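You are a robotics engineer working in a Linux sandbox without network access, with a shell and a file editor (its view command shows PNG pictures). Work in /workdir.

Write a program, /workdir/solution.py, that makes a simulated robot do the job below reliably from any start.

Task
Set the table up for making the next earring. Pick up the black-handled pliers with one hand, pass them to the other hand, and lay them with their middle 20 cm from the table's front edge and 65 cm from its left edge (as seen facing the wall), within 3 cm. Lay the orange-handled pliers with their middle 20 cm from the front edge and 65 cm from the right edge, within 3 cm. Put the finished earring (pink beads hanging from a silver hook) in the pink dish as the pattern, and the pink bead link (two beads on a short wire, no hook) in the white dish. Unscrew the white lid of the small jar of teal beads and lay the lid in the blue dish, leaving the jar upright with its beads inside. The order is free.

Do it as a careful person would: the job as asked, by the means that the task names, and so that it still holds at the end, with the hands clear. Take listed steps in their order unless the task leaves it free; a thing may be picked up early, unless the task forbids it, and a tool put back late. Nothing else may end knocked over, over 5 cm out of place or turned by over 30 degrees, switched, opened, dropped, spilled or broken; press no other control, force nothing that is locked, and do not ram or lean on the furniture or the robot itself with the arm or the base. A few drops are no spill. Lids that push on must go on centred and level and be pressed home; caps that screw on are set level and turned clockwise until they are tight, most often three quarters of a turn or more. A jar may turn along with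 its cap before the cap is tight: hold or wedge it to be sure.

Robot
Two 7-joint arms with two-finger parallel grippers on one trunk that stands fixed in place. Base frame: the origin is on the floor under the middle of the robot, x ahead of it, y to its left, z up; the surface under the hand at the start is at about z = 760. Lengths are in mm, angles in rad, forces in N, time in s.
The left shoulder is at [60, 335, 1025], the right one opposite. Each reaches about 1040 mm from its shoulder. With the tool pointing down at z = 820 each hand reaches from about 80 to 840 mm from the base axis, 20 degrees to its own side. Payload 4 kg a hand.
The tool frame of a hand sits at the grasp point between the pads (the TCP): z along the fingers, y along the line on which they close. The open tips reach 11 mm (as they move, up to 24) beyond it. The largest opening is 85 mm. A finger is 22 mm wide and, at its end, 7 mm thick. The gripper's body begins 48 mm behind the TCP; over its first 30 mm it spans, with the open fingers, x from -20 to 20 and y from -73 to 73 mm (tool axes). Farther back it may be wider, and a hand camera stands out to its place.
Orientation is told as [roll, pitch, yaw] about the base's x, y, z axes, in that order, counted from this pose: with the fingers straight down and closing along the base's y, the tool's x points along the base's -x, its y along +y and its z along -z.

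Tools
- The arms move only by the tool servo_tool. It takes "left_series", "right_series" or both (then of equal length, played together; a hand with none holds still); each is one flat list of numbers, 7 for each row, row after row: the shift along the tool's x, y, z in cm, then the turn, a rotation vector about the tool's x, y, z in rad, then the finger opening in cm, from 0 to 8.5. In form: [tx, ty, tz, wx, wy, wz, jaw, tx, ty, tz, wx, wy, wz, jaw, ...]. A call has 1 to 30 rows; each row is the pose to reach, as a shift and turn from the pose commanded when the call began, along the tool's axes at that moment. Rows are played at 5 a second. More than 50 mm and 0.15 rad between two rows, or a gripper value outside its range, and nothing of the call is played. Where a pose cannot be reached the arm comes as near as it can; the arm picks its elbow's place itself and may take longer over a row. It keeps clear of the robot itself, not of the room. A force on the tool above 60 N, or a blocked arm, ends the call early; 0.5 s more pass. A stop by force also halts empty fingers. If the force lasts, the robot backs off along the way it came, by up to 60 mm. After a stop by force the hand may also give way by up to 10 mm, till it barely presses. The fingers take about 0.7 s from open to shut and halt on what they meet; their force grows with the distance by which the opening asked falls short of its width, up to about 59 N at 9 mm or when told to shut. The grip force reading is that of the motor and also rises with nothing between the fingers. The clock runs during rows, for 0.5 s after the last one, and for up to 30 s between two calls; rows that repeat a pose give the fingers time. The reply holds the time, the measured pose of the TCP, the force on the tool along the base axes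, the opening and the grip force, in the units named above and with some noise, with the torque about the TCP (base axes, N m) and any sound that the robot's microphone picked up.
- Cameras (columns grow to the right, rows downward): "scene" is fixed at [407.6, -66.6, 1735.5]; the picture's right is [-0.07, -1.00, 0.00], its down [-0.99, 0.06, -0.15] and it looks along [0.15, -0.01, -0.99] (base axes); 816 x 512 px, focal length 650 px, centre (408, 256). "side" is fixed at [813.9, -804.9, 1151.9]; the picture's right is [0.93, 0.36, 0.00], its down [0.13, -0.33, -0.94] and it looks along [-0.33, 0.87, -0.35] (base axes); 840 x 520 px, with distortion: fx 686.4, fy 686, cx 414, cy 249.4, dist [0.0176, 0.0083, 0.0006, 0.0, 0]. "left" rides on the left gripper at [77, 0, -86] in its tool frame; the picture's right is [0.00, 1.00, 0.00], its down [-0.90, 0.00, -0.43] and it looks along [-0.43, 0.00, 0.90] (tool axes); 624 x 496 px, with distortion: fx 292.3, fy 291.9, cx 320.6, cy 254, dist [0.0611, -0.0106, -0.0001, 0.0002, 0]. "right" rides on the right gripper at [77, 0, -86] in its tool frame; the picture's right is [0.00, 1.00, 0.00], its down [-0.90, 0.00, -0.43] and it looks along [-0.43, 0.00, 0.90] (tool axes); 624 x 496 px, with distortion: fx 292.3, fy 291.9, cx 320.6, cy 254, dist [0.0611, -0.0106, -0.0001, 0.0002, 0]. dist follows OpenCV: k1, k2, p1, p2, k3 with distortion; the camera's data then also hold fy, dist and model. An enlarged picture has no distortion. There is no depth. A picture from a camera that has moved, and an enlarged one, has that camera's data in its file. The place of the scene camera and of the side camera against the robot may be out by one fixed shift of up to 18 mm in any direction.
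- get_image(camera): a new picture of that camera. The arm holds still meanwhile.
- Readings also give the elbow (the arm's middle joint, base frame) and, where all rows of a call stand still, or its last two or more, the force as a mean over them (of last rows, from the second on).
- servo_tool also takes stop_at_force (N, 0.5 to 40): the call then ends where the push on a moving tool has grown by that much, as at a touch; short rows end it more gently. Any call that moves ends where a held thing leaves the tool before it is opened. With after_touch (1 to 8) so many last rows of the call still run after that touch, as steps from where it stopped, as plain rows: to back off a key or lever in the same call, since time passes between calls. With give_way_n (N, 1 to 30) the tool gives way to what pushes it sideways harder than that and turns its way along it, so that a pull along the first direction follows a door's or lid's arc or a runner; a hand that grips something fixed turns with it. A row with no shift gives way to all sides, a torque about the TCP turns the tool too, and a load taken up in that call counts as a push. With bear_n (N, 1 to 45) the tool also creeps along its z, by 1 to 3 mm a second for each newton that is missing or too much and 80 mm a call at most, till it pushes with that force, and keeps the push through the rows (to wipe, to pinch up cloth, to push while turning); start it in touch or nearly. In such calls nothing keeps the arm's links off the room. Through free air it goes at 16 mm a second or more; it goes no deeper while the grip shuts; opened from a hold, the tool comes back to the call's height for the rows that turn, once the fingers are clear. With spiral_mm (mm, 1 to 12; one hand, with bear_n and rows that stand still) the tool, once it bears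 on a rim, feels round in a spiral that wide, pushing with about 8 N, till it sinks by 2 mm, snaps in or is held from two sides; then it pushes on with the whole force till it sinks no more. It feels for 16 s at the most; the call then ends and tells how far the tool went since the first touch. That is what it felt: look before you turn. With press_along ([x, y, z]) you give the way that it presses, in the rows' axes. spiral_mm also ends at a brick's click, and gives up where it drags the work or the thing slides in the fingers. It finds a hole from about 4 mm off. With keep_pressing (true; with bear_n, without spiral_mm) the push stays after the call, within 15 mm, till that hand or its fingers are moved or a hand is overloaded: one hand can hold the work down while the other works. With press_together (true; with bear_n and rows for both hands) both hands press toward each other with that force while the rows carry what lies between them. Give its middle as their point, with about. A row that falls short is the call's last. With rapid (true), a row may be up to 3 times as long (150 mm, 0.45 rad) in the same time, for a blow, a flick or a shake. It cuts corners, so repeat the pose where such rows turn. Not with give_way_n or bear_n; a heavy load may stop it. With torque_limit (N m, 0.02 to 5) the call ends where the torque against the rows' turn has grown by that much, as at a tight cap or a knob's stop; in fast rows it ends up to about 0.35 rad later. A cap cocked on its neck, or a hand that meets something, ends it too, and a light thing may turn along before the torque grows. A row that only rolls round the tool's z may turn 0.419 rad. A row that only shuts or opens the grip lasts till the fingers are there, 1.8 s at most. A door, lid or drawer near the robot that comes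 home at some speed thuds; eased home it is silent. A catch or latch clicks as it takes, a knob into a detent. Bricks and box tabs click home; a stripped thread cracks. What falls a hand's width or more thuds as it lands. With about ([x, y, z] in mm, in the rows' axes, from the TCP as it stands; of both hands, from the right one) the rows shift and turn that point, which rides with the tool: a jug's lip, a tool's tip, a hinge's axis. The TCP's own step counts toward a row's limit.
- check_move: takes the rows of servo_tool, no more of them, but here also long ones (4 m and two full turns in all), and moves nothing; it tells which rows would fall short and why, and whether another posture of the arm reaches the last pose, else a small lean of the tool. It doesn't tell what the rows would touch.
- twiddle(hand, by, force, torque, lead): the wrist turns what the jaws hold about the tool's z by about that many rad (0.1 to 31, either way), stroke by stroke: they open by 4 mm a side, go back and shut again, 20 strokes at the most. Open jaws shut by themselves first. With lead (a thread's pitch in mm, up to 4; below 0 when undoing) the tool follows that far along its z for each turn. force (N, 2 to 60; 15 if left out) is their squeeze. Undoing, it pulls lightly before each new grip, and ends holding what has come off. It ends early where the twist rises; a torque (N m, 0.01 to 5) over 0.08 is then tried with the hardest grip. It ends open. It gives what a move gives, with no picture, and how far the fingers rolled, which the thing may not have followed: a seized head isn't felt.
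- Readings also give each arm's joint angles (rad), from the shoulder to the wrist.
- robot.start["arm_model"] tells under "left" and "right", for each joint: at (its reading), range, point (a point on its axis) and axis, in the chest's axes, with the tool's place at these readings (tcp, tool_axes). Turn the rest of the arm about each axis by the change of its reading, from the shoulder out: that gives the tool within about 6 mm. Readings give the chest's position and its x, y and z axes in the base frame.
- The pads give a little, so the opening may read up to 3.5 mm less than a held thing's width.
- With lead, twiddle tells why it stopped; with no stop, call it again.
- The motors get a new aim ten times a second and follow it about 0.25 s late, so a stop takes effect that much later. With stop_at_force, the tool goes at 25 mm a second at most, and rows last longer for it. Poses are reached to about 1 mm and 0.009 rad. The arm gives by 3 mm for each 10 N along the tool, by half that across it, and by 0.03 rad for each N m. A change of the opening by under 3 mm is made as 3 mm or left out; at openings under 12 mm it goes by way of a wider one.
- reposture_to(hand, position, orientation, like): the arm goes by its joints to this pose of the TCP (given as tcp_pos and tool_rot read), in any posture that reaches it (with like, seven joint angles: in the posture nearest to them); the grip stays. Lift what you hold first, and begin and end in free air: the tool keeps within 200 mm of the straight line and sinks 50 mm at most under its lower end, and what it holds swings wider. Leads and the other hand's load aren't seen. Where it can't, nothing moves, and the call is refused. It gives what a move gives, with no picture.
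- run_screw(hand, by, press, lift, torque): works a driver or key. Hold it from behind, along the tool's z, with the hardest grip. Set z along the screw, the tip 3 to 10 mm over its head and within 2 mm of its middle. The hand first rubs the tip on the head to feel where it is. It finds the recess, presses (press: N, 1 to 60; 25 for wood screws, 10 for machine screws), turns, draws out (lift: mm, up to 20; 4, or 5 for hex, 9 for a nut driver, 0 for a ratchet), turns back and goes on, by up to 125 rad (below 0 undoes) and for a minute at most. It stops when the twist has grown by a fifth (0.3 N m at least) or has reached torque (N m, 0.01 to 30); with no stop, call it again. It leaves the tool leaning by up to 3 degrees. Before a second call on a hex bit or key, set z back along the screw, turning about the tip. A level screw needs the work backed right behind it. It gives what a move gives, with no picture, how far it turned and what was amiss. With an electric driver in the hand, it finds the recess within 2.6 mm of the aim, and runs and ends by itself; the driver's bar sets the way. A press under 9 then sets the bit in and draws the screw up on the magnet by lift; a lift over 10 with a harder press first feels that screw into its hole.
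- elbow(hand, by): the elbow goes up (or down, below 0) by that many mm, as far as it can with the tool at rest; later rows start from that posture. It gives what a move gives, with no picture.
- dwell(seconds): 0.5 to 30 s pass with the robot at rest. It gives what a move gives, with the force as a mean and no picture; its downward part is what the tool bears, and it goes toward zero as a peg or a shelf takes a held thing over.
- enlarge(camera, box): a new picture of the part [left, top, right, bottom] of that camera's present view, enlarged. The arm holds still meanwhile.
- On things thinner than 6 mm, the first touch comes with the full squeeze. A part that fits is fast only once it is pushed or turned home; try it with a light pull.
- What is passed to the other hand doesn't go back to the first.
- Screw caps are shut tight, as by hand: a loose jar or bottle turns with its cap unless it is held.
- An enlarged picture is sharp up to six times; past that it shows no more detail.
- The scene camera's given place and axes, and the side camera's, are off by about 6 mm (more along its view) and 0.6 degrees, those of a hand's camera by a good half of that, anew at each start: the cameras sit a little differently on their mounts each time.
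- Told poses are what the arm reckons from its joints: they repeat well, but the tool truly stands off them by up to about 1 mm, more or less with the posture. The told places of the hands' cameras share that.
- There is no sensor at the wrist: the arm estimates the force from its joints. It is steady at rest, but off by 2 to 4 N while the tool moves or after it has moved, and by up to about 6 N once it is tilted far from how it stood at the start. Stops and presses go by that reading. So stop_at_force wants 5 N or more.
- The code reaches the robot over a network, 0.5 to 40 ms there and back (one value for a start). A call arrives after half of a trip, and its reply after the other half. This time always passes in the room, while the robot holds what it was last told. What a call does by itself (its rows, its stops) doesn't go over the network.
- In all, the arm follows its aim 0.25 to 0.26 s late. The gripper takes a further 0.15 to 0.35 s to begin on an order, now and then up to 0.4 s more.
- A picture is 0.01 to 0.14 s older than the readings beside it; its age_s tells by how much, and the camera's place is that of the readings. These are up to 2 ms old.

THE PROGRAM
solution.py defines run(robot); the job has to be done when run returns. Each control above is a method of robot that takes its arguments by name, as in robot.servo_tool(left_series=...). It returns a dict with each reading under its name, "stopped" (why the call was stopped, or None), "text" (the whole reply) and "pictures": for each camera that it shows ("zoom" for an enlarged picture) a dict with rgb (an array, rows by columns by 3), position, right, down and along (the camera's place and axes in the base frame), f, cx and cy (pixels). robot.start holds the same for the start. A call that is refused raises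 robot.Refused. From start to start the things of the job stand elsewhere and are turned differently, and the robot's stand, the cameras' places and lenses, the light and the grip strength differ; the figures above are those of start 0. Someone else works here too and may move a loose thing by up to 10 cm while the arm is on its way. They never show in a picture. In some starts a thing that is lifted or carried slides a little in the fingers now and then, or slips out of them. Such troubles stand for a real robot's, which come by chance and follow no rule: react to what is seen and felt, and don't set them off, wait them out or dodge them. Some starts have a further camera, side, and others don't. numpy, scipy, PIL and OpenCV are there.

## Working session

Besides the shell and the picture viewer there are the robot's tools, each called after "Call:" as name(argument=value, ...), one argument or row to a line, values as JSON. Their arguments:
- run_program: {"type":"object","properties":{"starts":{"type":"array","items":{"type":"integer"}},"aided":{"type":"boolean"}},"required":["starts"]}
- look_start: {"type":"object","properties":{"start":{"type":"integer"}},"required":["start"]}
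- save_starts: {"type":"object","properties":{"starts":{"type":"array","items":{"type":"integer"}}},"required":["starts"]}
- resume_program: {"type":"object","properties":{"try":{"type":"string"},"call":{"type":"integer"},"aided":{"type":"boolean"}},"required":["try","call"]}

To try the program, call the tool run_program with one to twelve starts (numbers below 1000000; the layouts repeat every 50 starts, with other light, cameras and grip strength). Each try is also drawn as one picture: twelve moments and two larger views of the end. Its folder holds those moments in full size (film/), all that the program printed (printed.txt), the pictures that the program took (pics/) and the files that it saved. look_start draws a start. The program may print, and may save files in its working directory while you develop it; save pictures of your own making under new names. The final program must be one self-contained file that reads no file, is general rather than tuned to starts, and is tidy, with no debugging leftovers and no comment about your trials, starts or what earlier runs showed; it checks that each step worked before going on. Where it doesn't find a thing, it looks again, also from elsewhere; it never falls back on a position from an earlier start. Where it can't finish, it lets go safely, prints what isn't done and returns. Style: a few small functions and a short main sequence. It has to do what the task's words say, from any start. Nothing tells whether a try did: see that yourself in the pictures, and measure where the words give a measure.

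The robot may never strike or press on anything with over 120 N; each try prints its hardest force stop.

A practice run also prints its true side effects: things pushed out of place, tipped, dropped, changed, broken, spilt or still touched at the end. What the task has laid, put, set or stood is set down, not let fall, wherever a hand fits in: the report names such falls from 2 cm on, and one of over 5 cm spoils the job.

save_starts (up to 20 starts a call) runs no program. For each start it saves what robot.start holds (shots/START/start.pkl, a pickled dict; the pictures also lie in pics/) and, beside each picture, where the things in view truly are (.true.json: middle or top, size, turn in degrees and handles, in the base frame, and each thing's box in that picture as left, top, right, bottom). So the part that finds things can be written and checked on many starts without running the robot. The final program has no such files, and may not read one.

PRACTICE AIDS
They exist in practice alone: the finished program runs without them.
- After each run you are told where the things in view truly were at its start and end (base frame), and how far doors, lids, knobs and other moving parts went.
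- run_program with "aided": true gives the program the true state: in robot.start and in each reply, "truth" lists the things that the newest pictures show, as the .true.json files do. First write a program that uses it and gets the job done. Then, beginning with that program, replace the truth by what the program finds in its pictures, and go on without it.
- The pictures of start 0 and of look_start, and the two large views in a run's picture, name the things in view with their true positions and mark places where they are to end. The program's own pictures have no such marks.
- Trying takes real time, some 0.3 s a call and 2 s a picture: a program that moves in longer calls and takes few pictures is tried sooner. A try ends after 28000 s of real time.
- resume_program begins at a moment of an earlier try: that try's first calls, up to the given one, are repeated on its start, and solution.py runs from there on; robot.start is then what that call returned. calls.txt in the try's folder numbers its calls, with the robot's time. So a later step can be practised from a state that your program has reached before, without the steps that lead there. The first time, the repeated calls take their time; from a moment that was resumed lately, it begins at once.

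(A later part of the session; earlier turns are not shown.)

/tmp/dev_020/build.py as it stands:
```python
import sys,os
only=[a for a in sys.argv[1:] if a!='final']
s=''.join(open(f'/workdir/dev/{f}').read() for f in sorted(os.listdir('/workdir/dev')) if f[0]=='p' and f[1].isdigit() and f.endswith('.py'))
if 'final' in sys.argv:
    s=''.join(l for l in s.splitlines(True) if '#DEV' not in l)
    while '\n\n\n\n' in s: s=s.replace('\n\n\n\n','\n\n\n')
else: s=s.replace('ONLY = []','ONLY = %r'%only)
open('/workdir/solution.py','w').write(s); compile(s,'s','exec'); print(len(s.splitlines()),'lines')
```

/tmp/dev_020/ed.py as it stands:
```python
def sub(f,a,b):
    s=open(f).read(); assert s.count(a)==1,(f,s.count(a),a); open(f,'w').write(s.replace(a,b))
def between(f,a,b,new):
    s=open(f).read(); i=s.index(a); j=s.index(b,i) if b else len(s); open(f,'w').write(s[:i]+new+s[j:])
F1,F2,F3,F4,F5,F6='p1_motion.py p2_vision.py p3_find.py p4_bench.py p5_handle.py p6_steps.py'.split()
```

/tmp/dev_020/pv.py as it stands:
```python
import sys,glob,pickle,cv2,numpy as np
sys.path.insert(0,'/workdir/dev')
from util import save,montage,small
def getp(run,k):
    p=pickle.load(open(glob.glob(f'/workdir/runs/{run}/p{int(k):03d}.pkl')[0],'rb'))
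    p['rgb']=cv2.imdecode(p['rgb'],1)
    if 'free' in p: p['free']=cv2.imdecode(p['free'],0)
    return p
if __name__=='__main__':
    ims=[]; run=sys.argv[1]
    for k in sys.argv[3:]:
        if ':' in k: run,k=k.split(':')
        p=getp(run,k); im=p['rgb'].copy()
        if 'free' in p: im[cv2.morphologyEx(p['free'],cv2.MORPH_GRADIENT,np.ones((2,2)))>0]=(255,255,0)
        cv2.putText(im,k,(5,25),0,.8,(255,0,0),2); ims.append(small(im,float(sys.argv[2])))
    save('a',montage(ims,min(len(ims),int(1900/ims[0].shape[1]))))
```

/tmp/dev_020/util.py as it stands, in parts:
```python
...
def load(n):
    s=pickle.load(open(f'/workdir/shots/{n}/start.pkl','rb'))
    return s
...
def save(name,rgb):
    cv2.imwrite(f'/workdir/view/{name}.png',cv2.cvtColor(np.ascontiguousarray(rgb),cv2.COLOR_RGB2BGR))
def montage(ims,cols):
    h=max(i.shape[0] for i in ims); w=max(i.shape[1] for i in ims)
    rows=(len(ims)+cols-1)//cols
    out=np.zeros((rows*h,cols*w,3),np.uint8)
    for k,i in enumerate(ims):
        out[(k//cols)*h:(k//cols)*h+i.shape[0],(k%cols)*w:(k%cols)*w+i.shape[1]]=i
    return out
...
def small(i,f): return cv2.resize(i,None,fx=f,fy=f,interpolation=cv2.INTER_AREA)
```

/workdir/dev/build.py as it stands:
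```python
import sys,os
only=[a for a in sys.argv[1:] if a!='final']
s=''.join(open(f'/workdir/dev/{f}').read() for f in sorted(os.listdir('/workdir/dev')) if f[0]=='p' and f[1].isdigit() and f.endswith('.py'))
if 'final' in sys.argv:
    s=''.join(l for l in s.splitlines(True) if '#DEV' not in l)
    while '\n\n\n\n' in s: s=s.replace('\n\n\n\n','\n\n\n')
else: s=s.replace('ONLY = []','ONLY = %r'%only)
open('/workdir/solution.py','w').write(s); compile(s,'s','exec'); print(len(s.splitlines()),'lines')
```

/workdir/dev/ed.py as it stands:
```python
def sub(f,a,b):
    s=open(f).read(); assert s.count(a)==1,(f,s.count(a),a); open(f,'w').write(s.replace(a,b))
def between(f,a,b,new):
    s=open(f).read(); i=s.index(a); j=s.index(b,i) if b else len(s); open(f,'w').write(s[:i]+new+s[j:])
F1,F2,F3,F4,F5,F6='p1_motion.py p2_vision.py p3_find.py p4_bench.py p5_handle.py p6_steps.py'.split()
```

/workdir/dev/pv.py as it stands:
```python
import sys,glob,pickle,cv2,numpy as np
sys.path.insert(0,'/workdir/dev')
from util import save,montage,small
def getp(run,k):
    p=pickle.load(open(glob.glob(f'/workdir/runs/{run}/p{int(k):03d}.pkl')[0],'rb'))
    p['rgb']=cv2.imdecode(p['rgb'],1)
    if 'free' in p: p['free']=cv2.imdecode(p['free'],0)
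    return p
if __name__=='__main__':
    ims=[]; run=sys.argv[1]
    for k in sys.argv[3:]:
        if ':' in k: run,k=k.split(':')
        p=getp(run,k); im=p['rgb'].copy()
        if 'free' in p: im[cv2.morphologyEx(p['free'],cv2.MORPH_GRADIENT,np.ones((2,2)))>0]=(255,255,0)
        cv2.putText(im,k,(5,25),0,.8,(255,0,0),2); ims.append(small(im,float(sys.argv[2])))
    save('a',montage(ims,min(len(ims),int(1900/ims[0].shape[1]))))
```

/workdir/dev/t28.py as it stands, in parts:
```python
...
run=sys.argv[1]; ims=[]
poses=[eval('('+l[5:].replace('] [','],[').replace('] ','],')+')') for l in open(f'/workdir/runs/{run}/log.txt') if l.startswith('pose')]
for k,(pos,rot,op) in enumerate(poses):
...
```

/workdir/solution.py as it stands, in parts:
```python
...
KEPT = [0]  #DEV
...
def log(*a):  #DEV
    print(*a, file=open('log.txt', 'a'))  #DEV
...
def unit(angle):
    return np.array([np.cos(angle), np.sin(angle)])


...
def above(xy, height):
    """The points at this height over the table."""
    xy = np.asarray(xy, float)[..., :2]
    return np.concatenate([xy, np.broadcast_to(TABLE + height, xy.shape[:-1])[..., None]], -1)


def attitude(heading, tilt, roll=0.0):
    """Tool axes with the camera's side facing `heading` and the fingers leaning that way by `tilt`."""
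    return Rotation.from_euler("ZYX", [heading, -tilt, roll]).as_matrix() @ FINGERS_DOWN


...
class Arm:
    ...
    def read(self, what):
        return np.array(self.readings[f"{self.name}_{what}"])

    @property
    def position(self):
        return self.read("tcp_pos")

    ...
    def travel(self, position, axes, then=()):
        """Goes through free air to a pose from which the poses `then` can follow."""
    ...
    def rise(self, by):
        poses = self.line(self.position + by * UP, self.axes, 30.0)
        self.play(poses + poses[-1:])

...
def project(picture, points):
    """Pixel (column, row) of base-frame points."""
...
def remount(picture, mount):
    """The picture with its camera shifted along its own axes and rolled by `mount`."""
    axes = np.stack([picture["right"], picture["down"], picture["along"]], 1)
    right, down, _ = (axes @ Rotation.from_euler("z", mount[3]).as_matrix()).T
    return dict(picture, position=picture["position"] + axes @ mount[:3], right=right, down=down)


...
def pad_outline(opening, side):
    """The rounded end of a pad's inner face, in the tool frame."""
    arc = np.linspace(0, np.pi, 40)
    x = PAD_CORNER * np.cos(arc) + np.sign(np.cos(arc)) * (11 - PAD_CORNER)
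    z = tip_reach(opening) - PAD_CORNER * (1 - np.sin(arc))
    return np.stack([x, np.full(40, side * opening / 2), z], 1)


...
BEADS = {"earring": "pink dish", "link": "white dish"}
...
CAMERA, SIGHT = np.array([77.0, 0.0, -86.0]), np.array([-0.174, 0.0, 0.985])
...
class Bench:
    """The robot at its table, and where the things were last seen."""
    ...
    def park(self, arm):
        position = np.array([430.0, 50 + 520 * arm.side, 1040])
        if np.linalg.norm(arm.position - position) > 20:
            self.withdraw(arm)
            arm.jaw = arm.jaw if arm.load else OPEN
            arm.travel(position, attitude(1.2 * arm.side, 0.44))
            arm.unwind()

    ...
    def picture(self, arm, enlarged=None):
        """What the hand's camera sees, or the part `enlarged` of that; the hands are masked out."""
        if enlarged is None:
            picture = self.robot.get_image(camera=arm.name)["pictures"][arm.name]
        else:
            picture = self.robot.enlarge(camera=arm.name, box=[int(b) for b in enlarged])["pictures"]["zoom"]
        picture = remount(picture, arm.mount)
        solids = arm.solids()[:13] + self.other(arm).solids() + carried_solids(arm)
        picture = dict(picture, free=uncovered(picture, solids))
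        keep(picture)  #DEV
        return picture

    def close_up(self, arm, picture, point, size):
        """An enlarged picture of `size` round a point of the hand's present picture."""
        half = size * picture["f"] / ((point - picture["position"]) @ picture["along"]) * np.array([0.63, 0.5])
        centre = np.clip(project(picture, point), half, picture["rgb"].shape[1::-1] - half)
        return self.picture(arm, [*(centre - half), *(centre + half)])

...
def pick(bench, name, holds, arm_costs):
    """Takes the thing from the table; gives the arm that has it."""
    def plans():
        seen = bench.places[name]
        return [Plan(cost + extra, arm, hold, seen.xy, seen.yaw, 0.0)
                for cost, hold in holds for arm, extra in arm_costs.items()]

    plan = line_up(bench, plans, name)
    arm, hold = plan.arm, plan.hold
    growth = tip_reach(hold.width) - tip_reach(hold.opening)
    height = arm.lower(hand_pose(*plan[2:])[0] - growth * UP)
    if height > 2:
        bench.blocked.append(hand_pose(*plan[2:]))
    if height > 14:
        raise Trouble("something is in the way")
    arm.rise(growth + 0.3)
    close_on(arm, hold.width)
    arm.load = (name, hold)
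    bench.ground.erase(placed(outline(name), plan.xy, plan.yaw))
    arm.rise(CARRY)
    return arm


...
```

View /workdir/view/a.png

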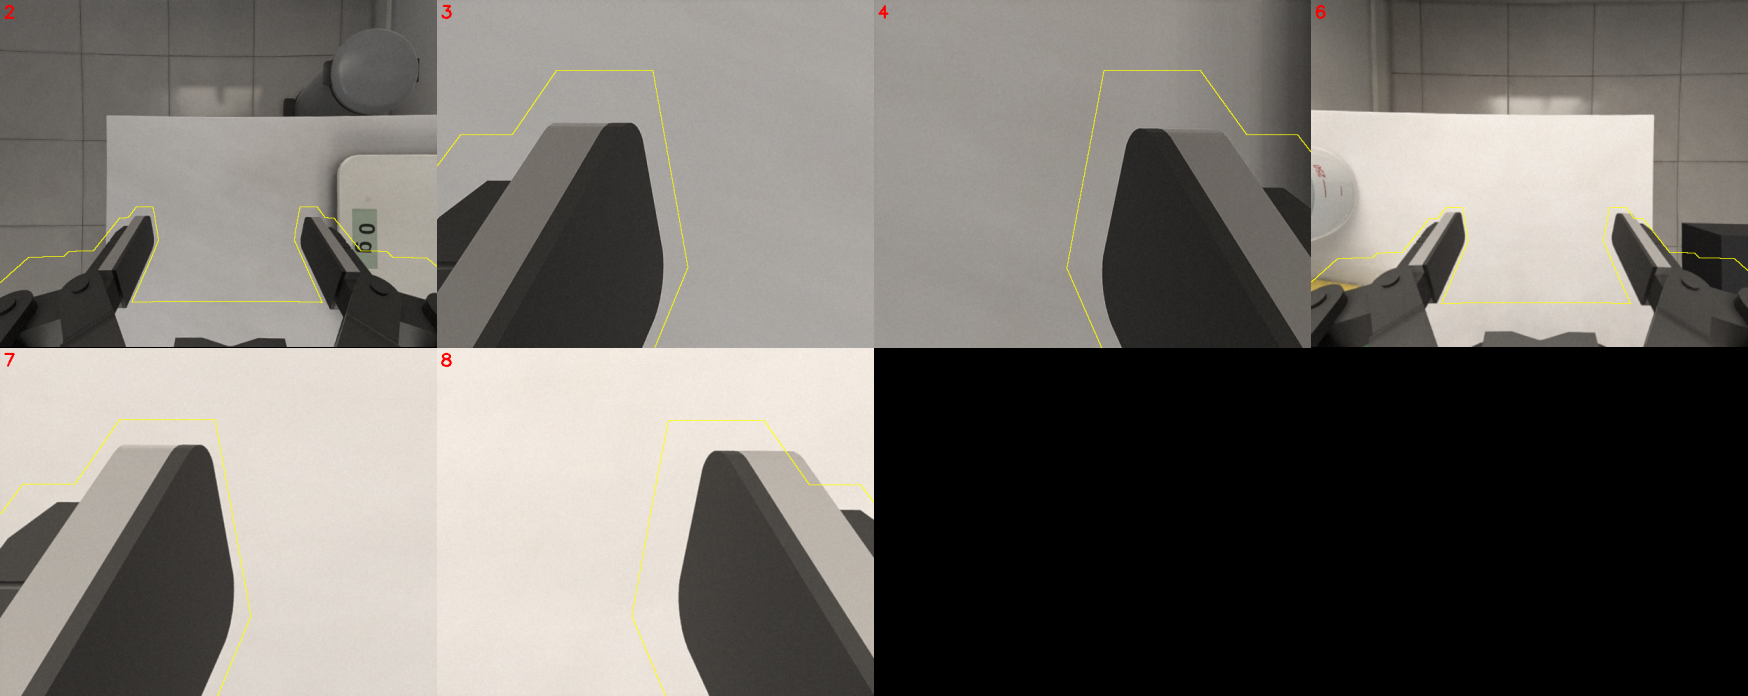

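```bash
cd /workdir/dev; cat > t29.py <<'E'
import sys,re; sys.path.insert(0,'/workdir')
from pv import *
import solution as S
from scipy.spatial.transform import Rotation
np.set_printoptions(precision=4,suppress=True)
run='027_start1257'
poses=[eval('('+l[5:].replace('] [','],[').replace('] ','],')+')') for l in open(f'/workdir/runs/{run}/log.txt') if l.startswith('pose')]
for k,(pos,rot,op) in enumerate(poses):
    axes=Rotation.from_euler("xyz",rot).as_matrix()@np.diag([-1.,1,-1])
    for j in (1,2):
        p=getp(run,2*k+j)
        print(k,j,(p['position']-pos)@axes,np.array(p['right'])@axes,np.array(p['along'])@axes,p['f'],p['cx'],p['cy'],p['rgb'].shape)
pos=np.array([383.9,797.,884.3]); axes=S.attitude(np.radians(90),np.radians(25))
for j in (2,3,4):
    p=getp('026_start1257',j)
    print(j,(p['position']-pos)@axes,np.array(p['right'])@axes,np.array(p['along'])@axes,p['f'],p['cx'],p['cy'],p['rgb'].shape)
E
python t29.py
```

```text
0 1 [ 75.942    0.4986 -82.8249] [0.0092 0.9999 0.0039] [-0.4308  0.0005  0.9025] 292.3 320.6 254.0 (496, 624, 3)
0 2 [ 75.942    0.4986 -82.8249] [0.0092 0.9999 0.0039] [-0.4308  0.0005  0.9025] 1618.6 328.9 -123.2 (497, 624, 3)
1 1 [ 75.8128   0.4421 -82.8211] [0.0094 0.9999 0.004 ] [-0.4307  0.0004  0.9025] 292.3 320.6 254.0 (496, 624, 3)
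1 2 [ 75.7756   0.525  -82.8635] [0.0094 0.9999 0.004 ] [-0.4307  0.0005  0.9025] 1618.6 328.9 -123.2 (497, 624, 3)
2 1 [ 75.8129   0.4425 -82.8212] [0.0092 0.9999 0.0039] [-0.4307  0.0005  0.9025] 292.3 320.6 254.0 (496, 624, 3)
2 2 [ 75.8127   0.4424 -82.8214] [0.0092 0.9999 0.0039] [-0.4308  0.0005  0.9024] 1618.6 328.9 -123.2 (497, 624, 3)
3 1 [ 75.8879   0.4421 -82.8873] [0.0093 0.9999 0.004 ] [-0.4307  0.0004  0.9025] 292.3 320.6 254.0 (496, 624, 3)
3 2 [ 75.8879   0.4421 -82.8873] [0.0093 0.9999 0.004 ] [-0.4307  0.0004  0.9025] 1618.6 328.9 -123.2 (497, 624, 3)
4 1 [ 75.8206   0.2174 -83.2678] [0.0098 0.9999 0.0039] [-0.4305  0.0007  0.9026] 292.3 320.6 254.0 (496, 624, 3)
4 2 [ 75.8207   0.2173 -83.2678] [0.0097 0.9999 0.004 ] [-0.4304  0.0006  0.9026] 1632.3 326.5 -120.8 (497, 624, 3)
2 [ 76.1966  -0.7    -86.5025] [-0.0021  1.      0.0032] [-0.4242 -0.0038  0.9055] 292.3 320.6 254.0 (496, 624, 3)
3 [ 76.1966  -0.7    -86.5025] [-0.0022  1.      0.0031] [-0.4242 -0.0038  0.9055] 1758.7 920.6 -148.2 (497, 624, 3)
4 [ 76.1966  -0.7    -86.5025] [-0.0022  1.      0.0031] [-0.4242 -0.0038  0.9056] 1760.4 -319.0 -148.4 (497, 624, 3)
```

```bash
cd /workdir/dev; cat > t30.py <<'E'
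import pickle,numpy as np
from scipy.spatial.transform import Rotation
np.set_printoptions(precision=3,suppress=True,linewidth=200)
for s in range(0,40,2):
    r=pickle.load(open(f'/workdir/shots/{s}/start.pkl','rb')); out=[]
    for n in ('left','right'):
        axes=Rotation.from_euler("xyz",r[n+'_tool_rot']).as_matrix()@np.diag([-1.,1,-1]); p=r['pictures'][n]
        out+=[(np.array(p['position'])-r[n+'_tcp_pos'])@axes, np.array(p['along'])@axes]
    print(s,*out,r['pictures']['left']['f'])
E
python t30.py; cat > exp4.py <<'E'


def run(robot):
    bench = Bench(robot)
    for arm in bench.arms:
        bench.park(arm)
    for arm in bench.arms:
        for xy, heading, tilt in (((450, 300), 0, 0.3), ((450, 300), -1.2, 0.3), ((450, 300), 1.2, 0.3), ((800, 250), -0.9, 0.8), ((800, 250), 0, 0.6), ((600, 0), -0.9, 0.5), ((400, 700), 1.57, 0.44)):
            arm.travel(above(np.array(xy) * [1, arm.side], 130), attitude(heading * arm.side, tilt))
            r = robot.get_image(camera=arm.name)
            p = r["pictures"][arm.name]
            off = np.array(p["position"]) - arm.position
            print(arm.name, xy, heading, off @ arm.axes, off - arm.axes @ CAMERA, np.array(r[arm.name + "_tcp_pos"]) - arm.position if arm.name + "_tcp_pos" in r else list(r), (1000 * np.array(p["along"]) @ arm.axes).round())
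        bench.park(arm)
E
python build.py; cat exp4.py >> ../solution.py
```

```text
0 [ 77.701   0.822 -85.8  ] [-0.43  -0.     0.903] [ 77.   -0.6 -86.3] [-0.431 -0.001  0.902] 292.3
2 [ 75.914  -0.2   -85.976] [-0.43  -0.001  0.903] [ 75.699   0.751 -83.6  ] [-0.43  -0.001  0.903] 292.3
4 [ 75.9    -0.172 -86.   ] [-0.431 -0.     0.902] [ 77.428   0.4   -86.055] [-0.431 -0.001  0.902] 292.3
6 [ 76.602  -1.147 -86.1  ] [-0.432 -0.002  0.902] [ 76.427   0.4   -86.453] [-0.431 -0.001  0.902] 292.3
8 [ 77.528   0.5   -86.055] [-0.43  -0.001  0.903] [ 76.3  -0.7 -86.4] [-0.431 -0.     0.902] 292.3
10 [ 75.7   0.9 -86. ] [-0.43  -0.     0.903] [ 78.128   0.316 -86.256] [-0.429 -0.     0.903] 292.3
12 [ 77.302   0.845 -86.2  ] [-0.431  0.     0.902] [ 76.927  -0.4   -86.354] [-0.43  -0.     0.903] 292.3
14 [ 75.7  -0.1 -86.1] [-0.431 -0.     0.902] [ 77.101   0.623 -86.1  ] [-0.433 -0.     0.902] 292.3
16 [ 77.1     0.223 -84.6  ] [-0.431 -0.001  0.902] [ 76.056  -0.347 -86.305] [-0.429 -0.001  0.903] 292.3
18 [ 76.6     1.028 -86.202] [-0.431 -0.     0.902] [ 77.097  -0.44  -86.302] [-0.431 -0.002  0.903] 292.3
20 [ 76.   -0.3 -86.2] [-0.431 -0.001  0.902] [ 77.1   0.4 -86.5] [-0.43  -0.     0.903] 292.3
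22 [ 76.8  -0.8 -86. ] [-0.431 -0.     0.902] [ 76.215   0.52  -86.175] [-0.432 -0.001  0.902] 292.3
24 [ 77.356   1.054 -85.768] [-0.431 -0.001  0.903] [ 77.2  -0.2 -86.2] [-0.431 -0.     0.902] 292.3
26 [ 75.9  -0.4 -86.3] [-0.429  0.     0.903] [ 76.928   0.472 -86.153] [-0.429 -0.001  0.903] 292.3
28 [ 76.8  -1.4 -86. ] [-0.43  -0.001  0.903] [ 76.4   0.6 -86.5] [-0.43   0.     0.903] 292.3
30 [ 77.3   0.6 -86.1] [-0.43  -0.001  0.903] [ 76.727  -0.7   -86.354] [-0.43   0.     0.903] 292.3
32 [ 76.7  -1.  -86. ] [-0.429  0.     0.903] [ 76.229   0.847 -86.253] [-0.429  0.001  0.903] 292.3
34 [ 78.    0.  -86.1] [-0.43  -0.001  0.903] [ 76.2  -0.5 -86.2] [-0.431  0.     0.902] 292.3
36 [ 75.599  -0.751 -86.   ] [-0.43   0.002  0.903] [ 77.001   0.519 -86.399] [-0.431  0.001  0.902] 292.3
38 [ 76.172   0.9   -86.048] [-0.431  0.001  0.902] [ 77.1    -0.014 -86.3  ] [-0.43   0.001  0.903] 292.3
1431 lines
```

Call:
run_program(
  starts=[1257],
)

```text
start 1257: the program ran to its end; ended at 68 s after 54 calls; force stops 0; side effects: none; picture: runs/028_start1257/film.png
truly, at the start (base frame, mm): flat-nose pliers middle [739.0, 86.0, 765.0], turned -90.0 degrees; work table top [650.0, 150.0, 760.0], turned -90.0 degrees; round-nose pliers middle [662.0, 32.0, 766.0], turned -90.0 degrees; bead earring middle [910.0, 265.0, 761.0], turned -48.0 degrees; sorting dish middle [710.0, -110.0, 772.0], turned -90.0 degrees; bead link middle [694.0, 246.0, 763.0], turned 114.0 degrees; sorting dish middle [438.0, -184.0, 772.0], turned 7.0 degrees; teal bead jar middle [480.0, -90.0, 789.0], turned -90.0 degrees; sorting dish middle [453.0, 181.0, 772.0], turned -7.0 degrees; jar lid middle [480.0, -90.0, 815.0], turned -90.0 degrees; ear hook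 middle [605.0, 226.0, 761.0], turned -29.0 degrees; steel bangle middle [650.0, -185.0, 762.0], turned -90.0 degrees; ear hook middle [593.0, 305.0, 761.0], turned -35.0 degrees; brass bangle middle [620.0, -270.0, 762.0], turned -90.0 degrees; round-nose pliers handle middle [636.0, 28.0, 766.0], turned to -0.0 degrees (shut 0.0, open 15.0); ear hook middle [633.0, 287.0, 761.0], turned -151.0 degrees
truly, at the end (base frame, mm): flat-nose pliers middle [739.0, 86.0, 765.0], turned -90.0 degrees; work table top [650.0, 150.0, 760.0], turned -90.0 degrees; round-nose pliers middle [662.0, 32.0, 766.0], turned -90.0 degrees; bead earring middle [910.0, 265.0, 761.0], turned -48.0 degrees; sorting dish middle [710.0, -110.0, 772.0], turned -90.0 degrees; bead link middle [694.0, 246.0, 763.0], turned 114.0 degrees; sorting dish middle [438.0, -184.0, 772.0], turned 7.0 degrees; teal bead jar middle [480.0, -90.0, 789.0], turned -90.0 degrees; sorting dish middle [453.0, 181.0, 772.0], turned -7.0 degrees; water jug middle [630.0, -525.0, 832.0], turned -70.0 degrees; kitchen scale tare button middle [524.0, 715.0, 779.0], slid to -0.0 (shut 0.0, open 2.0); sponge middle [580.0, -380.0, 776.0]; head pin middle [568.0, 364.0, 761.0], turned 160.0 degrees; head pin middle [572.0, 364.0, 761.0], turned 164.0 degrees; head pin middle [576.0, 363.0, 761.0], turned 169.0 degrees; head pin middle [581.0, 363.0, 761.0], turned 174.0 degrees
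truly, parts that move: round-nose pliers handle turns from 0 (shut) to 15 (open) degrees: -0 at the start, -0 to -0 on the way, -0 at the end; bead drop turns from -125 (shut) to 125 (open) degrees: -101.7 at the start, -101.7 to -101.7 on the way, -101.7 at the end; flat-nose pliers handle turns from 0 (shut) to 24 (open) degrees: -0 at the start, -0 to -0 on the way, -0 at the end; kitchen scale tare button slides from 0 (shut) to 2 (open) mm: -0 at the start, -0 to -0 on the way, -0 at the end; cleaner time key slides from 0 (shut) to 2 (open) mm: -0 at the start, -0 to -0 on the way, -0 at the end; cleaner lid turns from 0 (shut) to 100 (open) degrees: -0 at the start, -0 to -0 on the way, -0 at the end; cleaner start key slides from 0 (shut) to 2 (open) mm: -0 at the start, -0 to -0 on the way, -0 at the end
left (450, 300) 0 [ 75.36  -0.03 -86.69] [-1.77  0.04  0.18] ['stopped', 'text', 'taken', 'pictures'] [-431.   -1.  902.]
left (450, 300) -1.2 [ 76.36   0.88 -86.2 ] [-1.06  0.31 -0.01] ['stopped', 'text', 'taken', 'pictures'] [-432.    0.  902.]
left (450, 300) 1.2 [ 76.83  -1.21 -85.93] [-1.18  0.3  -0.12] ['stopped', 'text', 'taken', 'pictures'] [-430.   -1.  903.]
left (800, 250) -0.9 [ 76.11   0.48 -86.86] [-1.14  0.67 -0.04] ['stopped', 'text', 'taken', 'pictures'] [-431.    0.  902.]
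left (800, 250) 0 [ 75.6   -0.36 -86.77] [-1.59  0.36 -0.16] ['stopped', 'text', 'taken', 'pictures'] [-430.   -0.  903.]
left (600, 0) -0.9 [ 75.97   0.67 -86.47] [-1.22  0.47 -0.08] ['stopped', 'text', 'taken', 'pictures'] [-432.   -0.  902.]
left (400, 700) 1.57 [ 77.03  -1.14 -85.72] [-1.14  0.14 -0.24] ['stopped', 'text', 'taken', 'pictures'] [-429.   -1.  903.]
right (450, 300) 0 [ 77.21   0.6  -85.91] [ 0.23 -0.6  -0.02] ['stopped', 'text', 'taken', 'pictures'] [-430.   -1.  903.]
right (450, 300) -1.2 [ 76.45   0.86 -86.47] [ 0.56 -0.93  0.29] ['stopped', 'text', 'taken', 'pictures'] [-430.   -0.  903.]
right (450, 300) 1.2 [ 77.48   0.01 -86.04] [ 0.15 -0.42  0.18] ['stopped', 'text', 'taken', 'pictures'] [-431.    1.  902.]
right (800, 250) -0.9 [ 76.75   0.68 -86.42] [ 0.24 -0.79  0.12] ['stopped', 'text', 'taken', 'pictures'] [-430.   -1.  903.]
right (800, 250) 0 [ 77.22   0.5  -85.8 ] [ 0.29 -0.5  -0.04] ['stopped', 'text', 'taken', 'pictures'] [-432.    0.  902.]
right (600, 0) -0.9 [ 76.57   0.77 -86.27] [ 0.29 -0.87  0.03] ['stopped', 'text', 'taken', 'pictures'] [-431.    0.  902.]
right (400, 700) 1.57 [ 77.16  -0.32 -85.77] [ 0.32 -0.24 -0.14] ['stopped', 'text', 'taken', 'pictures'] [-430.    1.  903.]
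```

```bash
cd /workdir/dev; cat > exp4.py <<'E'


def run(robot):
    bench = Bench(robot)
    for arm in bench.arms:
        bench.park(arm)
    for arm in bench.arms:
        log(arm.name)
        for xy, heading, tilt in (((450, 300), 0, 0.3), ((450, 300), -1.2, 0.3), ((450, 300), 1.2, 0.3), ((800, 250), -0.9, 0.8), ((800, 250), 0, 0.6), ((600, 0), -0.9, 0.5), ((400, 700), 1.57, 0.44)):
            arm.travel(above(np.array(xy) * [1, arm.side], 130), attitude(heading * arm.side, tilt))
            out = []
            for _ in range(2):
                p = robot.get_image(camera=arm.name)["pictures"][arm.name]
                out.append(np.array(p["position"]) - arm.position - arm.axes @ CAMERA)
                arm.readings.update(robot.dwell(seconds=0.5))
            log('OFF', xy, heading, *out)
        bench.park(arm)
E
python build.py; cat exp4.py >> ../solution.py
```

```text
1431 lines
```

Call:
run_program(
  starts=[1257,2,16],
)

```text
start 1257: the program ran to its end; ended at 96 s after 96 calls; force stops 0; side effects: none; picture: runs/029_start1257/film.png
truly, at the start (base frame, mm): flat-nose pliers middle [739.0, 86.0, 765.0], turned -90.0 degrees; work table top [650.0, 150.0, 760.0], turned -90.0 degrees; round-nose pliers middle [662.0, 32.0, 766.0], turned -90.0 degrees; bead earring middle [910.0, 265.0, 761.0], turned -48.0 degrees; sorting dish middle [710.0, -110.0, 772.0], turned -90.0 degrees; bead link middle [694.0, 246.0, 763.0], turned 114.0 degrees; sorting dish middle [438.0, -184.0, 772.0], turned 7.0 degrees; teal bead jar middle [480.0, -90.0, 789.0], turned -90.0 degrees; sorting dish middle [453.0, 181.0, 772.0], turned -7.0 degrees; jar lid middle [480.0, -90.0, 815.0], turned -90.0 degrees; ear hook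 middle [605.0, 226.0, 761.0], turned -29.0 degrees; steel bangle middle [650.0, -185.0, 762.0], turned -90.0 degrees; ear hook middle [593.0, 305.0, 761.0], turned -35.0 degrees; brass bangle middle [620.0, -270.0, 762.0], turned -90.0 degrees; round-nose pliers handle middle [636.0, 28.0, 766.0], turned to -0.0 degrees (shut 0.0, open 15.0); ear hook middle [633.0, 287.0, 761.0], turned -151.0 degrees
truly, at the end (base frame, mm): flat-nose pliers middle [739.0, 86.0, 765.0], turned -90.0 degrees; work table top [650.0, 150.0, 760.0], turned -90.0 degrees; round-nose pliers middle [662.0, 32.0, 766.0], turned -90.0 degrees; bead earring middle [910.0, 265.0, 761.0], turned -48.0 degrees; sorting dish middle [710.0, -110.0, 772.0], turned -90.0 degrees; bead link middle [694.0, 246.0, 763.0], turned 114.0 degrees; sorting dish middle [438.0, -184.0, 772.0], turned 7.0 degrees; teal bead jar middle [480.0, -90.0, 789.0], turned -90.0 degrees; sorting dish middle [453.0, 181.0, 772.0], turned -7.0 degrees; water jug middle [630.0, -525.0, 832.0], turned -70.0 degrees; kitchen scale tare button middle [524.0, 715.0, 779.0], slid to -0.0 (shut 0.0, open 2.0); sponge middle [580.0, -380.0, 776.0]; head pin middle [568.0, 364.0, 761.0], turned 160.0 degrees; head pin middle [572.0, 364.0, 761.0], turned 164.0 degrees; head pin middle [576.0, 363.0, 761.0], turned 169.0 degrees; head pin middle [581.0, 363.0, 761.0], turned 174.0 degrees
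truly, parts that move: round-nose pliers handle turns from 0 (shut) to 15 (open) degrees: -0 at the start, -0 to -0 on the way, -0 at the end; bead drop turns from -125 (shut) to 125 (open) degrees: -101.7 at the start, -101.7 to -101.7 on the way, -101.7 at the end; flat-nose pliers handle turns from 0 (shut) to 24 (open) degrees: -0 at the start, -0 to -0 on the way, -0 at the end; kitchen scale tare button slides from 0 (shut) to 2 (open) mm: -0 at the start, -0 to -0 on the way, -0 at the end; cleaner time key slides from 0 (shut) to 2 (open) mm: -0 at the start, -0 to -0 on the way, -0 at the end; cleaner lid turns from 0 (shut) to 100 (open) degrees: -0 at the start, -0 to -0 on the way, -0 at the end; cleaner start key slides from 0 (shut) to 2 (open) mm: -0 at the start, -0 to -0 on the way, -0 at the end

start 2: the program ran to its end; ended at 100 s after 96 calls; force stops 0; side effects: none; picture: runs/029_start2/film.png
truly, at the start (base frame, mm): flat-nose pliers middle [739.0, -14.0, 765.0], turned -90.0 degrees; work table top [650.0, 50.0, 760.0], turned -90.0 degrees; round-nose pliers middle [557.0, -52.0, 766.0], turned -90.0 degrees; sorting dish middle [512.0, -313.0, 772.0], turned 108.0 degrees; bead link middle [694.0, 146.0, 763.0], turned 114.0 degrees; sorting dish middle [632.0, -64.0, 772.0], turned 172.0 degrees; teal bead jar middle [480.0, -190.0, 789.0], turned -90.0 degrees; sorting dish middle [524.0, 77.0, 772.0], turned 8.0 degrees; ear hook middle [593.0, 205.0, 761.0], turned -35.0 degrees; jar lid middle [480.0, -190.0, 815.0], turned -90.0 degrees; ear hook middle [605.0, 126.0, 761.0], turned -29.0 degrees; ear hook middle [633.0, 187.0, 761.0], turned -151.0 degrees; ear hook middle [637.0, 191.0, 761.0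], turned -1.0 degrees; ear hook middle [621.0, 100.0, 761.0], turned -5.0 degrees; ear hook middle [620.0, 95.0, 761.0], turned -92.0 degrees; ear hook middle [621.0, 69.0, 761.0], turned 9.0 degrees
truly, at the end (base frame, mm): flat-nose pliers middle [739.0, -14.0, 765.0], turned -90.0 degrees; work table top [650.0, 50.0, 760.0], turned -90.0 degrees; round-nose pliers middle [557.0, -52.0, 766.0], turned -90.0 degrees; sorting dish middle [512.0, -313.0, 772.0], turned 108.0 degrees; bead link middle [694.0, 146.0, 763.0], turned 114.0 degrees; sorting dish middle [632.0, -64.0, 772.0], turned 172.0 degrees; teal bead jar middle [480.0, -190.0, 789.0], turned -90.0 degrees; sorting dish middle [524.0, 77.0, 772.0], turned 8.0 degrees; sponge middle [580.0, -480.0, 776.0]; water jug middle [630.0, -625.0, 832.0], turned -70.0 degrees; kitchen scale middle [610.0, 670.0, 769.0], turned -90.0 degrees; brass bangle middle [620.0, -370.0, 762.0], turned -90.0 degrees; jar lid middle [480.0, -190.0, 815.0], turned -90.0 degrees; steel bangle middle [650.0, -285.0, 762.0], turned -90.0 degrees; cleaner time key middle [786.0, -444.0, 802.0], slid to -0.0 (shut 0.0, open 2.0); cleaner start key middle [786.0, -516.0, 802.0], slid to -0.0 (shut 0.0, open 2.0)
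truly, parts that move: round-nose pliers handle turns from 0 (shut) to 15 (open) degrees: -0 at the start, -0 to -0 on the way, -0 at the end; cleaner time key slides from 0 (shut) to 2 (open) mm: -0 at the start, -0 to -0 on the way, -0 at the end; flat-nose pliers handle turns from 0 (shut) to 24 (open) degrees: -0 at the start, -0 to -0 on the way, -0 at the end; cleaner start key slides from 0 (shut) to 2 (open) mm: -0 at the start, -0 to -0 on the way, -0 at the end; phone side button slides from 0 (shut) to 1 (open) mm: -0 at the start, -0 to -0 on the way, -0 at the end

start 16: the program ran to its end; ended at 99 s after 96 calls; force stops 0; side effects: none; picture: runs/029_start16/film.png
truly, at the start (base frame, mm): flat-nose pliers middle [839.0, 86.0, 765.0], turned -90.0 degrees; work table top [750.0, 150.0, 760.0], turned -90.0 degrees; round-nose pliers middle [712.0, 65.0, 766.0], turned -90.0 degrees; bead earring middle [934.0, 108.0, 761.0], turned -169.0 degrees; sorting dish middle [717.0, -95.0, 772.0], turned -86.0 degrees; bead link middle [794.0, 246.0, 763.0], turned 114.0 degrees; sorting dish middle [554.0, -172.0, 772.0], turned -89.0 degrees; teal bead jar middle [580.0, -90.0, 789.0], turned -90.0 degrees; sorting dish middle [509.0, 313.0, 772.0], turned -119.0 degrees; jar lid middle [580.0, -90.0, 815.0], turned -90.0 degrees; ear hook middle [692.0, 305.0, 761.0], turned -35.0 degrees; head pin middle [668.0, 364.0, 761.0], turned 160.0 degrees; head pin middle [672.0, 364.0, 761.0], turned 164.0 degrees; head pin middle [676.0, 363.0, 761.0], turned 169.0 degrees; head pin middle [681.0, 364.0, 761.0], turned 174.0 degrees; ear hook middle [705.0, 226.0, 761.0], turned -29.0 degrees
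truly, at the end (base frame, mm): flat-nose pliers middle [839.0, 86.0, 765.0], turned -90.0 degrees; work table top [750.0, 150.0, 760.0], turned -90.0 degrees; round-nose pliers middle [712.0, 65.0, 766.0], turned -90.0 degrees; bead earring middle [934.0, 108.0, 761.0], turned -169.0 degrees; sorting dish middle [717.0, -95.0, 772.0], turned -86.0 degrees; bead link middle [794.0, 246.0, 763.0], turned 114.0 degrees; sorting dish middle [554.0, -172.0, 772.0], turned -89.0 degrees; teal bead jar middle [580.0, -90.0, 789.0], turned -90.0 degrees; sorting dish middle [509.0, 313.0, 772.0], turned -119.0 degrees; kitchen scale tare button middle [624.0, 715.0, 779.0], slid to -0.0 (shut 0.0, open 2.0); water jug middle [730.0, -525.0, 832.0], turned -70.0 degrees; sponge middle [680.0, -380.0, 776.0]; head pin middle [668.0, 364.0, 761.0], turned 160.0 degrees; head pin middle [672.0, 364.0, 761.0], turned 164.0 degrees; head pin middle [676.0, 363.0, 761.0], turned 169.0 degrees; head pin middle [681.0, 364.0, 761.0], turned 174.0 degrees
truly, parts that move: round-nose pliers handle turns from 0 (shut) to 15 (open) degrees: -0 at the start, -0 to -0 on the way, -0 at the end; kitchen scale tare button slides from 0 (shut) to 2 (open) mm: -0 at the start, -0 to -0 on the way, -0 at the end; cleaner time key slides from 0 (shut) to 2 (open) mm: -0 at the start, -0 to -0 on the way, -0 at the end; cleaner start key slides from 0 (shut) to 2 (open) mm: -0 at the start, -0 to -0 on the way, -0 at the end
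```

```bash
cd /workdir/dev; python build.py; grep -h -E "^OFF|^left|^right" ../runs/029_*/log.txt
```

```text
1431 lines
left
OFF (450, 300) 0 [-1.75  0.14 -0.01] [-1.64  0.09 -0.11]
OFF (450, 300) -1.2 [-1.43  0.39  0.08] [-1.41  0.37  0.13]
OFF (450, 300) 1.2 [-1.18  0.15 -0.27] [-1.21  0.2  -0.27]
OFF (800, 250) -0.9 [-1.45  0.63 -0.23] [-1.49  0.58 -0.23]
OFF (800, 250) 0 [-1.33  0.46 -0.11] [-1.33  0.36 -0.11]
OFF (600, 0) -0.9 [-1.34  0.57 -0.06] [-1.31  0.61 -0.06]
OFF (400, 700) 1.57 [-1.03  0.2  -0.01] [-1.01  0.22  0.03]
right
OFF (450, 300) 0 [ 0.17 -0.7   0.29] [ 0.37 -0.65  0.19]
OFF (450, 300) -1.2 [ 0.29 -0.85  0.49] [ 0.29 -0.95  0.39]
OFF (450, 300) 1.2 [ 0.42 -0.62  0.43] [ 0.37 -0.64  0.33]
OFF (800, 250) -0.9 [ 0.49 -0.75  0.14] [ 0.5  -0.86  0.14]
OFF (800, 250) 0 [ 0.29 -0.51  0.16] [ 0.09 -0.52  0.16]
OFF (600, 0) -0.9 [ 0.43 -0.87  0.24] [ 0.36 -0.83  0.14]
OFF (400, 700) 1.57 [ 0.36 -0.39  0.23] [ 0.39 -0.29  0.13]
left
OFF (450, 300) 0 [-1.25 -0.12 -1.51] [-1.35 -0.08 -1.41]
OFF (450, 300) -1.2 [-0.95  0.27 -1.3 ] [-0.94  0.14 -1.4 ]
OFF (450, 300) 1.2 [-0.98 -0.59 -1.31] [-0.97 -0.55 -1.31]
OFF (800, 250) -0.9 [-0.83 -0.64 -1.38] [-0.76 -0.62 -1.48]
OFF (800, 250) 0 [-1.19  0.07 -1.66] [-1.19 -0.1  -1.66]
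OFF (600, 0) -0.9 [-0.94  0.22 -1.59] [-1.02  0.09 -1.49]
OFF (400, 700) 1.57 [-0.85 -0.18 -1.47] [-1.02 -0.38 -1.47]
right
OFF (450, 300) 0 [ 0.35 -0.48 -0.01] [ 0.45 -0.52 -0.01]
OFF (450, 300) -1.2 [ 0.04 -0.77  0.19] [ 0.3  -0.73 -0.01]
OFF (450, 300) 1.2 [ 0.26 -0.29  0.19] [ 0.14 -0.23  0.29]
OFF (800, 250) -0.9 [ 0.28 -0.67  0.06] [ 0.18 -0.57  0.16]
OFF (800, 250) 0 [ 0.29 -0.6  -0.24] [ 0.31 -0.4   0.24]
OFF (600, 0) -0.9 [ 0.26 -0.61  0.14] [ 0.22 -0.39  0.19]
OFF (400, 700) 1.57 [ 0.47 -0.09  0.13] [ 0.47 -0.09  0.13]
left
OFF (450, 300) 0 [ 1.06 -0.05 -0.01] [ 1.07 -0.11 -0.16]
OFF (450, 300) -1.2 [ 1.12 -0.31  0.13] [ 1.07 -0.34  0.18]
OFF (450, 300) 1.2 [ 1.28 -0.47 -0.21] [ 1.07 -0.39 -0.21]
OFF (800, 250) -0.9 [ 1.08 -0.18 -0.26] [ 1.15 -0.23 -0.36]
OFF (800, 250) 0 [ 0.87 -0.48 -0.42] [ 0.97 -0.48 -0.22]
OFF (600, 0) -0.9 [ 0.93  0.2  -0.03] [ 0.75 -0.04  0.07]
OFF (400, 700) 1.57 [ 1.06 -0.81 -0.17] [ 1.16 -0.59 -0.34]
right
OFF (450, 300) 0 [-0.75  0.77 -2.81] [-1.05  0.65 -2.71]
OFF (450, 300) -1.2 [-0.63 -0.16 -2.8 ] [-0.61 -0.16 -2.81]
OFF (450, 300) 1.2 [-0.95  1.35 -2.61] [-0.85  1.45 -2.61]
OFF (800, 250) -0.9 [ 0.32  1.3  -2.48] [ 0.29  1.34 -2.58]
OFF (800, 250) 0 [-0.52  0.27 -2.63] [-0.42  0.47 -2.53]
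OFF (600, 0) -0.9 [-0.38  0.27 -2.72] [-0.39  0.31 -2.59]
OFF (400, 700) 1.57 [-0.79  0.64 -2.71] [-0.73  0.52 -2.77]
```

```bash
cd /workdir/runs; for d in 01*_start2 01*_start16; do echo $d; grep -E "mount|changed by as m" $d/log.txt | grep -v "row 5 " | cut -c1-75 | head -14; done
```

```text
010_start2
mount [-2.78  0.12 -3.89  0.  ]
mount [  0.88   0.07 -10.43   0.  ]
   109.1 right [ 483.6 -193.5  840.1] [  0.2   0.1 -10.4] [121.  34.   0.] 
   119.8 right [ 483.9 -192.7  841.3] [-0.1  0.3 -7.9] [121.  34.   0.] F [
   130.7 right [ 483.8 -194.4  841.5] [-0.4 -0.7 -8.6] [122.  34.   0.] F [
   141.4 right [ 483.4 -193.9  841.2] [-0.3 -0.1 -8.8] [121.  34.   0.] F [
014_start2
mount [-2.85 -0.07 -3.65  0.  ]
mount [  1.28   0.07 -10.5   -0.  ]
    68.6 right [ 512.2 -311.4  790.4] [0.8 1.1 7.2] [-45.  37.  -0.] F [ 3.
    96.0 left [704.7 149.  784.2] [ 0.1 -0.7  5.6] [24. -0. -0.] F [ 0.4 -0
   109.7 left [636.2 -69.2 789.7] [-0.5  0.4  6.8] [-60.   9.  -0.] F [ 0.5
   134.3 right [518.8 -77.9 797.1] [ 0.6 -0.1 16.8] [65. 17.  0.] F [0.5 0.
   159.0 right [456.2 -65.8 785.7] [0.5 0.6 5.4] [56. 17.  0.] F [0.6 0.7 0
   173.5 right [422.2 -77.1 786.5] [-0.4  1.1  5.7] [69. 17. -0.] F [0.3 1.
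   204.6 right [666.6  29.2 784.6] [-1.1  0.4  5.5] [16. 43. -0.] F [ 2.4  
   242.5 left [470.9 141.  785.8] [0.4 0.2 5.5] [-71.  38.   0.] F [ 2.3 -0
   293.8 left [ 478.4 -185.1  841.6] [ 0.8 -0.4 -9.8] [-76.  34.   0.] F [-
   304.5 left [ 478.1 -185.2  841.3] [  0.1   0.1 -10. ] [-77.  34.   1.] F
   315.1 left [ 478.6 -186.   839.9] [  0.4  -0.5 -10.4] [-76.  34.   0.] F
   325.7 left [ 478.8 -185.1  841.7] [  0.2   0.  -10.3] [-77.  34.   1.] F
011_start16
mount [ 1.61 -0.95 -9.27 -0.  ]
mount [-3.1   0.14  1.48  0.  ]
    44.8 left [939.5 114.9 785.3] [ 0.5 -1.   5.7] [ 4. 43.  0.] F [-1.4 -1
    75.2 left [785.7  73.3 785.2] [0.5 0.1 5.7] [-60.  43.  -0.] F [-0.9 -1
    97.9 left [777.4  28.3 786.5] [ 0.1 -0.4  5.7] [30. 31. -0.] F [-2.3 -2
   134.4 left [843.  574.5 786.5] [-0.   0.3  5.8] [-7. 32.  0.] F [-1.2 -0
   149.5 left [703.6 -91.6 790.9] [0.7 0.2 7.2] [-29.  32.  -0.] F [-2.2 -1
   165.9 left [795.7 247.  785.6] [-0.2  1.1  5.6] [23.  8. -0.] F [-1.4 -0
   180.0 left [ 553.7 -174.3  789.6] [0.2 0.1 6.7] [-60.   9.  -0.] F [-1.9
   205.3 right [675.4  34.3 787.3] [ 0.1 -0.8  7. ] [65. 32.  0.] F [-0.1  
   218.7 right [515.3  27.5 787.5] [0.9 0.4 6.7] [54. 32. -0.] F [0.8 2.9 1
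   250.2 right [769.2 127.2 786.1] [ 0.1 -0.1  7. ] [18. 43.  0.] F [ 0.2 -
   285.7 left [581.8 234.  786. ] [-0.2  0.2  5.7] [-71.  37.   0.] F [-2.6
   327.4 right [584.3 -96.3 841.7] [-0.2 -0.6 -9.5] [148.  34.   0.] F [ 0.
014_start16
mount [ 1.54 -1.01 -9.24 -0.  ]
mount [-3.23  0.1   1.2   0.  ]
    59.5 left [713.9 -93.4 789.9] [0.4 0.2 7.4] [-60.  43.   0.] F [-1.6 -2
    85.7 left [798.8 246.7 785.7] [-0.1 -0.4  5.7] [23.  8.  0.] F [-1.1 -1
    99.7 left [ 554.  -179.3  789.5] [-0.  -0.7  6.6] [-75.   9.  -0.] F [-
   125.5 right [676.4  35.  787.7] [ 0.9 -0.9  7.4] [65. 31.  0.] F [-1.  -
   149.7 left [697.5 107.7 786. ] [0.6 0.1 5.7] [-23.  32.   0.] F [-2.6 -1
   164.6 left [581.2  34.8 786.9] [-0.1  0.1  6.1] [-46.  32.  -0.] F [-1.3
   190.6 right [772.4 130.2 786.3] [-0.8  0.7  7.2] [16. 43. -0.] F [-1.3  
   228.4 left [568.9 264.7 788.1] [0.5 0.4 7.8] [34. 37. -1.] F [-1.1 -1.7 
   268.4 right [584.5 -95.8 842.6] [ 0.5 -0.1 -8.9] [148.  34.   0.] F [ 0.
   279.2 right [584.1 -96.2 842.6] [ 0.2 -0.6 -8.1] [149.  34.  -0.] F [-0.
   290.0 right [583.8 -95.8 842.4] [-0.6 -0.3 -8. ] [149.  34.   0.] F [ 0.
   300.9 right [584.9 -96.5 843.3] [ 0.9 -0.1 -8. ] [149.  34.   0.] F [-1.
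```

```bash
cd /workdir/dev; cat > e3.py <<'E'
from ed import *
sub(F4,'''        picture = remount(picture, arm.mount)
        solids''','''        # The camera's told place strays a little from the hand's, and it is the hand that has to meet things.
        picture = remount(dict(picture, position=arm.position + arm.axes @ CAMERA), arm.mount)
        solids''')
sub(F5,'''    arm.rise(growth + 0.3)
''','''    arm.rise(growth + 0.3)
    if name in BEADS:  #DEV
        bench.close_up(arm, bench.picture(arm), arm.position + arm.axes @ [-8, 0, 22], 40)  #DEV
        log('pose', repr((KEPT[0], name, arm.position.tolist(), arm.read('tool_rot').tolist(), float(arm.read('opening')), plan.xy.tolist(), float(plan.yaw), float(hold.tilt), float(hold.turn))))  #DEV
''')
E
python e3.py; python build.py earring; cat > t28.py <<'E'
import sys,re,os; sys.path.insert(0,'/workdir')
from pv import *
import solution as S
from scipy.spatial.transform import Rotation
ims=[]
for d in sorted(glob.glob('/workdir/runs/'+sys.argv[1])):
  run=os.path.basename(d); L=open(d+'/log.txt').read().split('\n')
  for i,l in enumerate(L):
    if not l.startswith('pose'): continue
    k,name,pos,rot,op,xy,yaw,tilt,turn=eval(l[5:])
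    if name not in sys.argv[2]: continue
    p=getp(run,k); im=p['rgb'].copy()
    axes=Rotation.from_euler("xyz",rot).as_matrix()@np.diag([-1.,1,-1])
    for side in (-1,1):
        for u in S.project(p,np.array(pos)+S.pad_outline(op,side)@axes.T): cv2.circle(im,tuple(int(v) for v in u),1,(0,255,0),-1)
    for dd in (-3,3):
        u=S.project(p,S.above(np.array(xy)+dd*S.unit(yaw),2.8)); cv2.circle(im,tuple(int(v) for v in u),4,(255,255,0),-1)
    m=re.search(r'jaw ([\d.]+ [\d.]+)',L[i+1])
    cv2.putText(im,f'{run[9:]} t{tilt:.2f} s{turn:.2f} {m and m[1]}',(3,480),0,.9,(255,255,0),2)
    ims.append(im[:,90:534] if 0 else im)
save('a',montage([small(i,0.6) for i in ims[:20]],5))
E
```

```text
1435 lines
```

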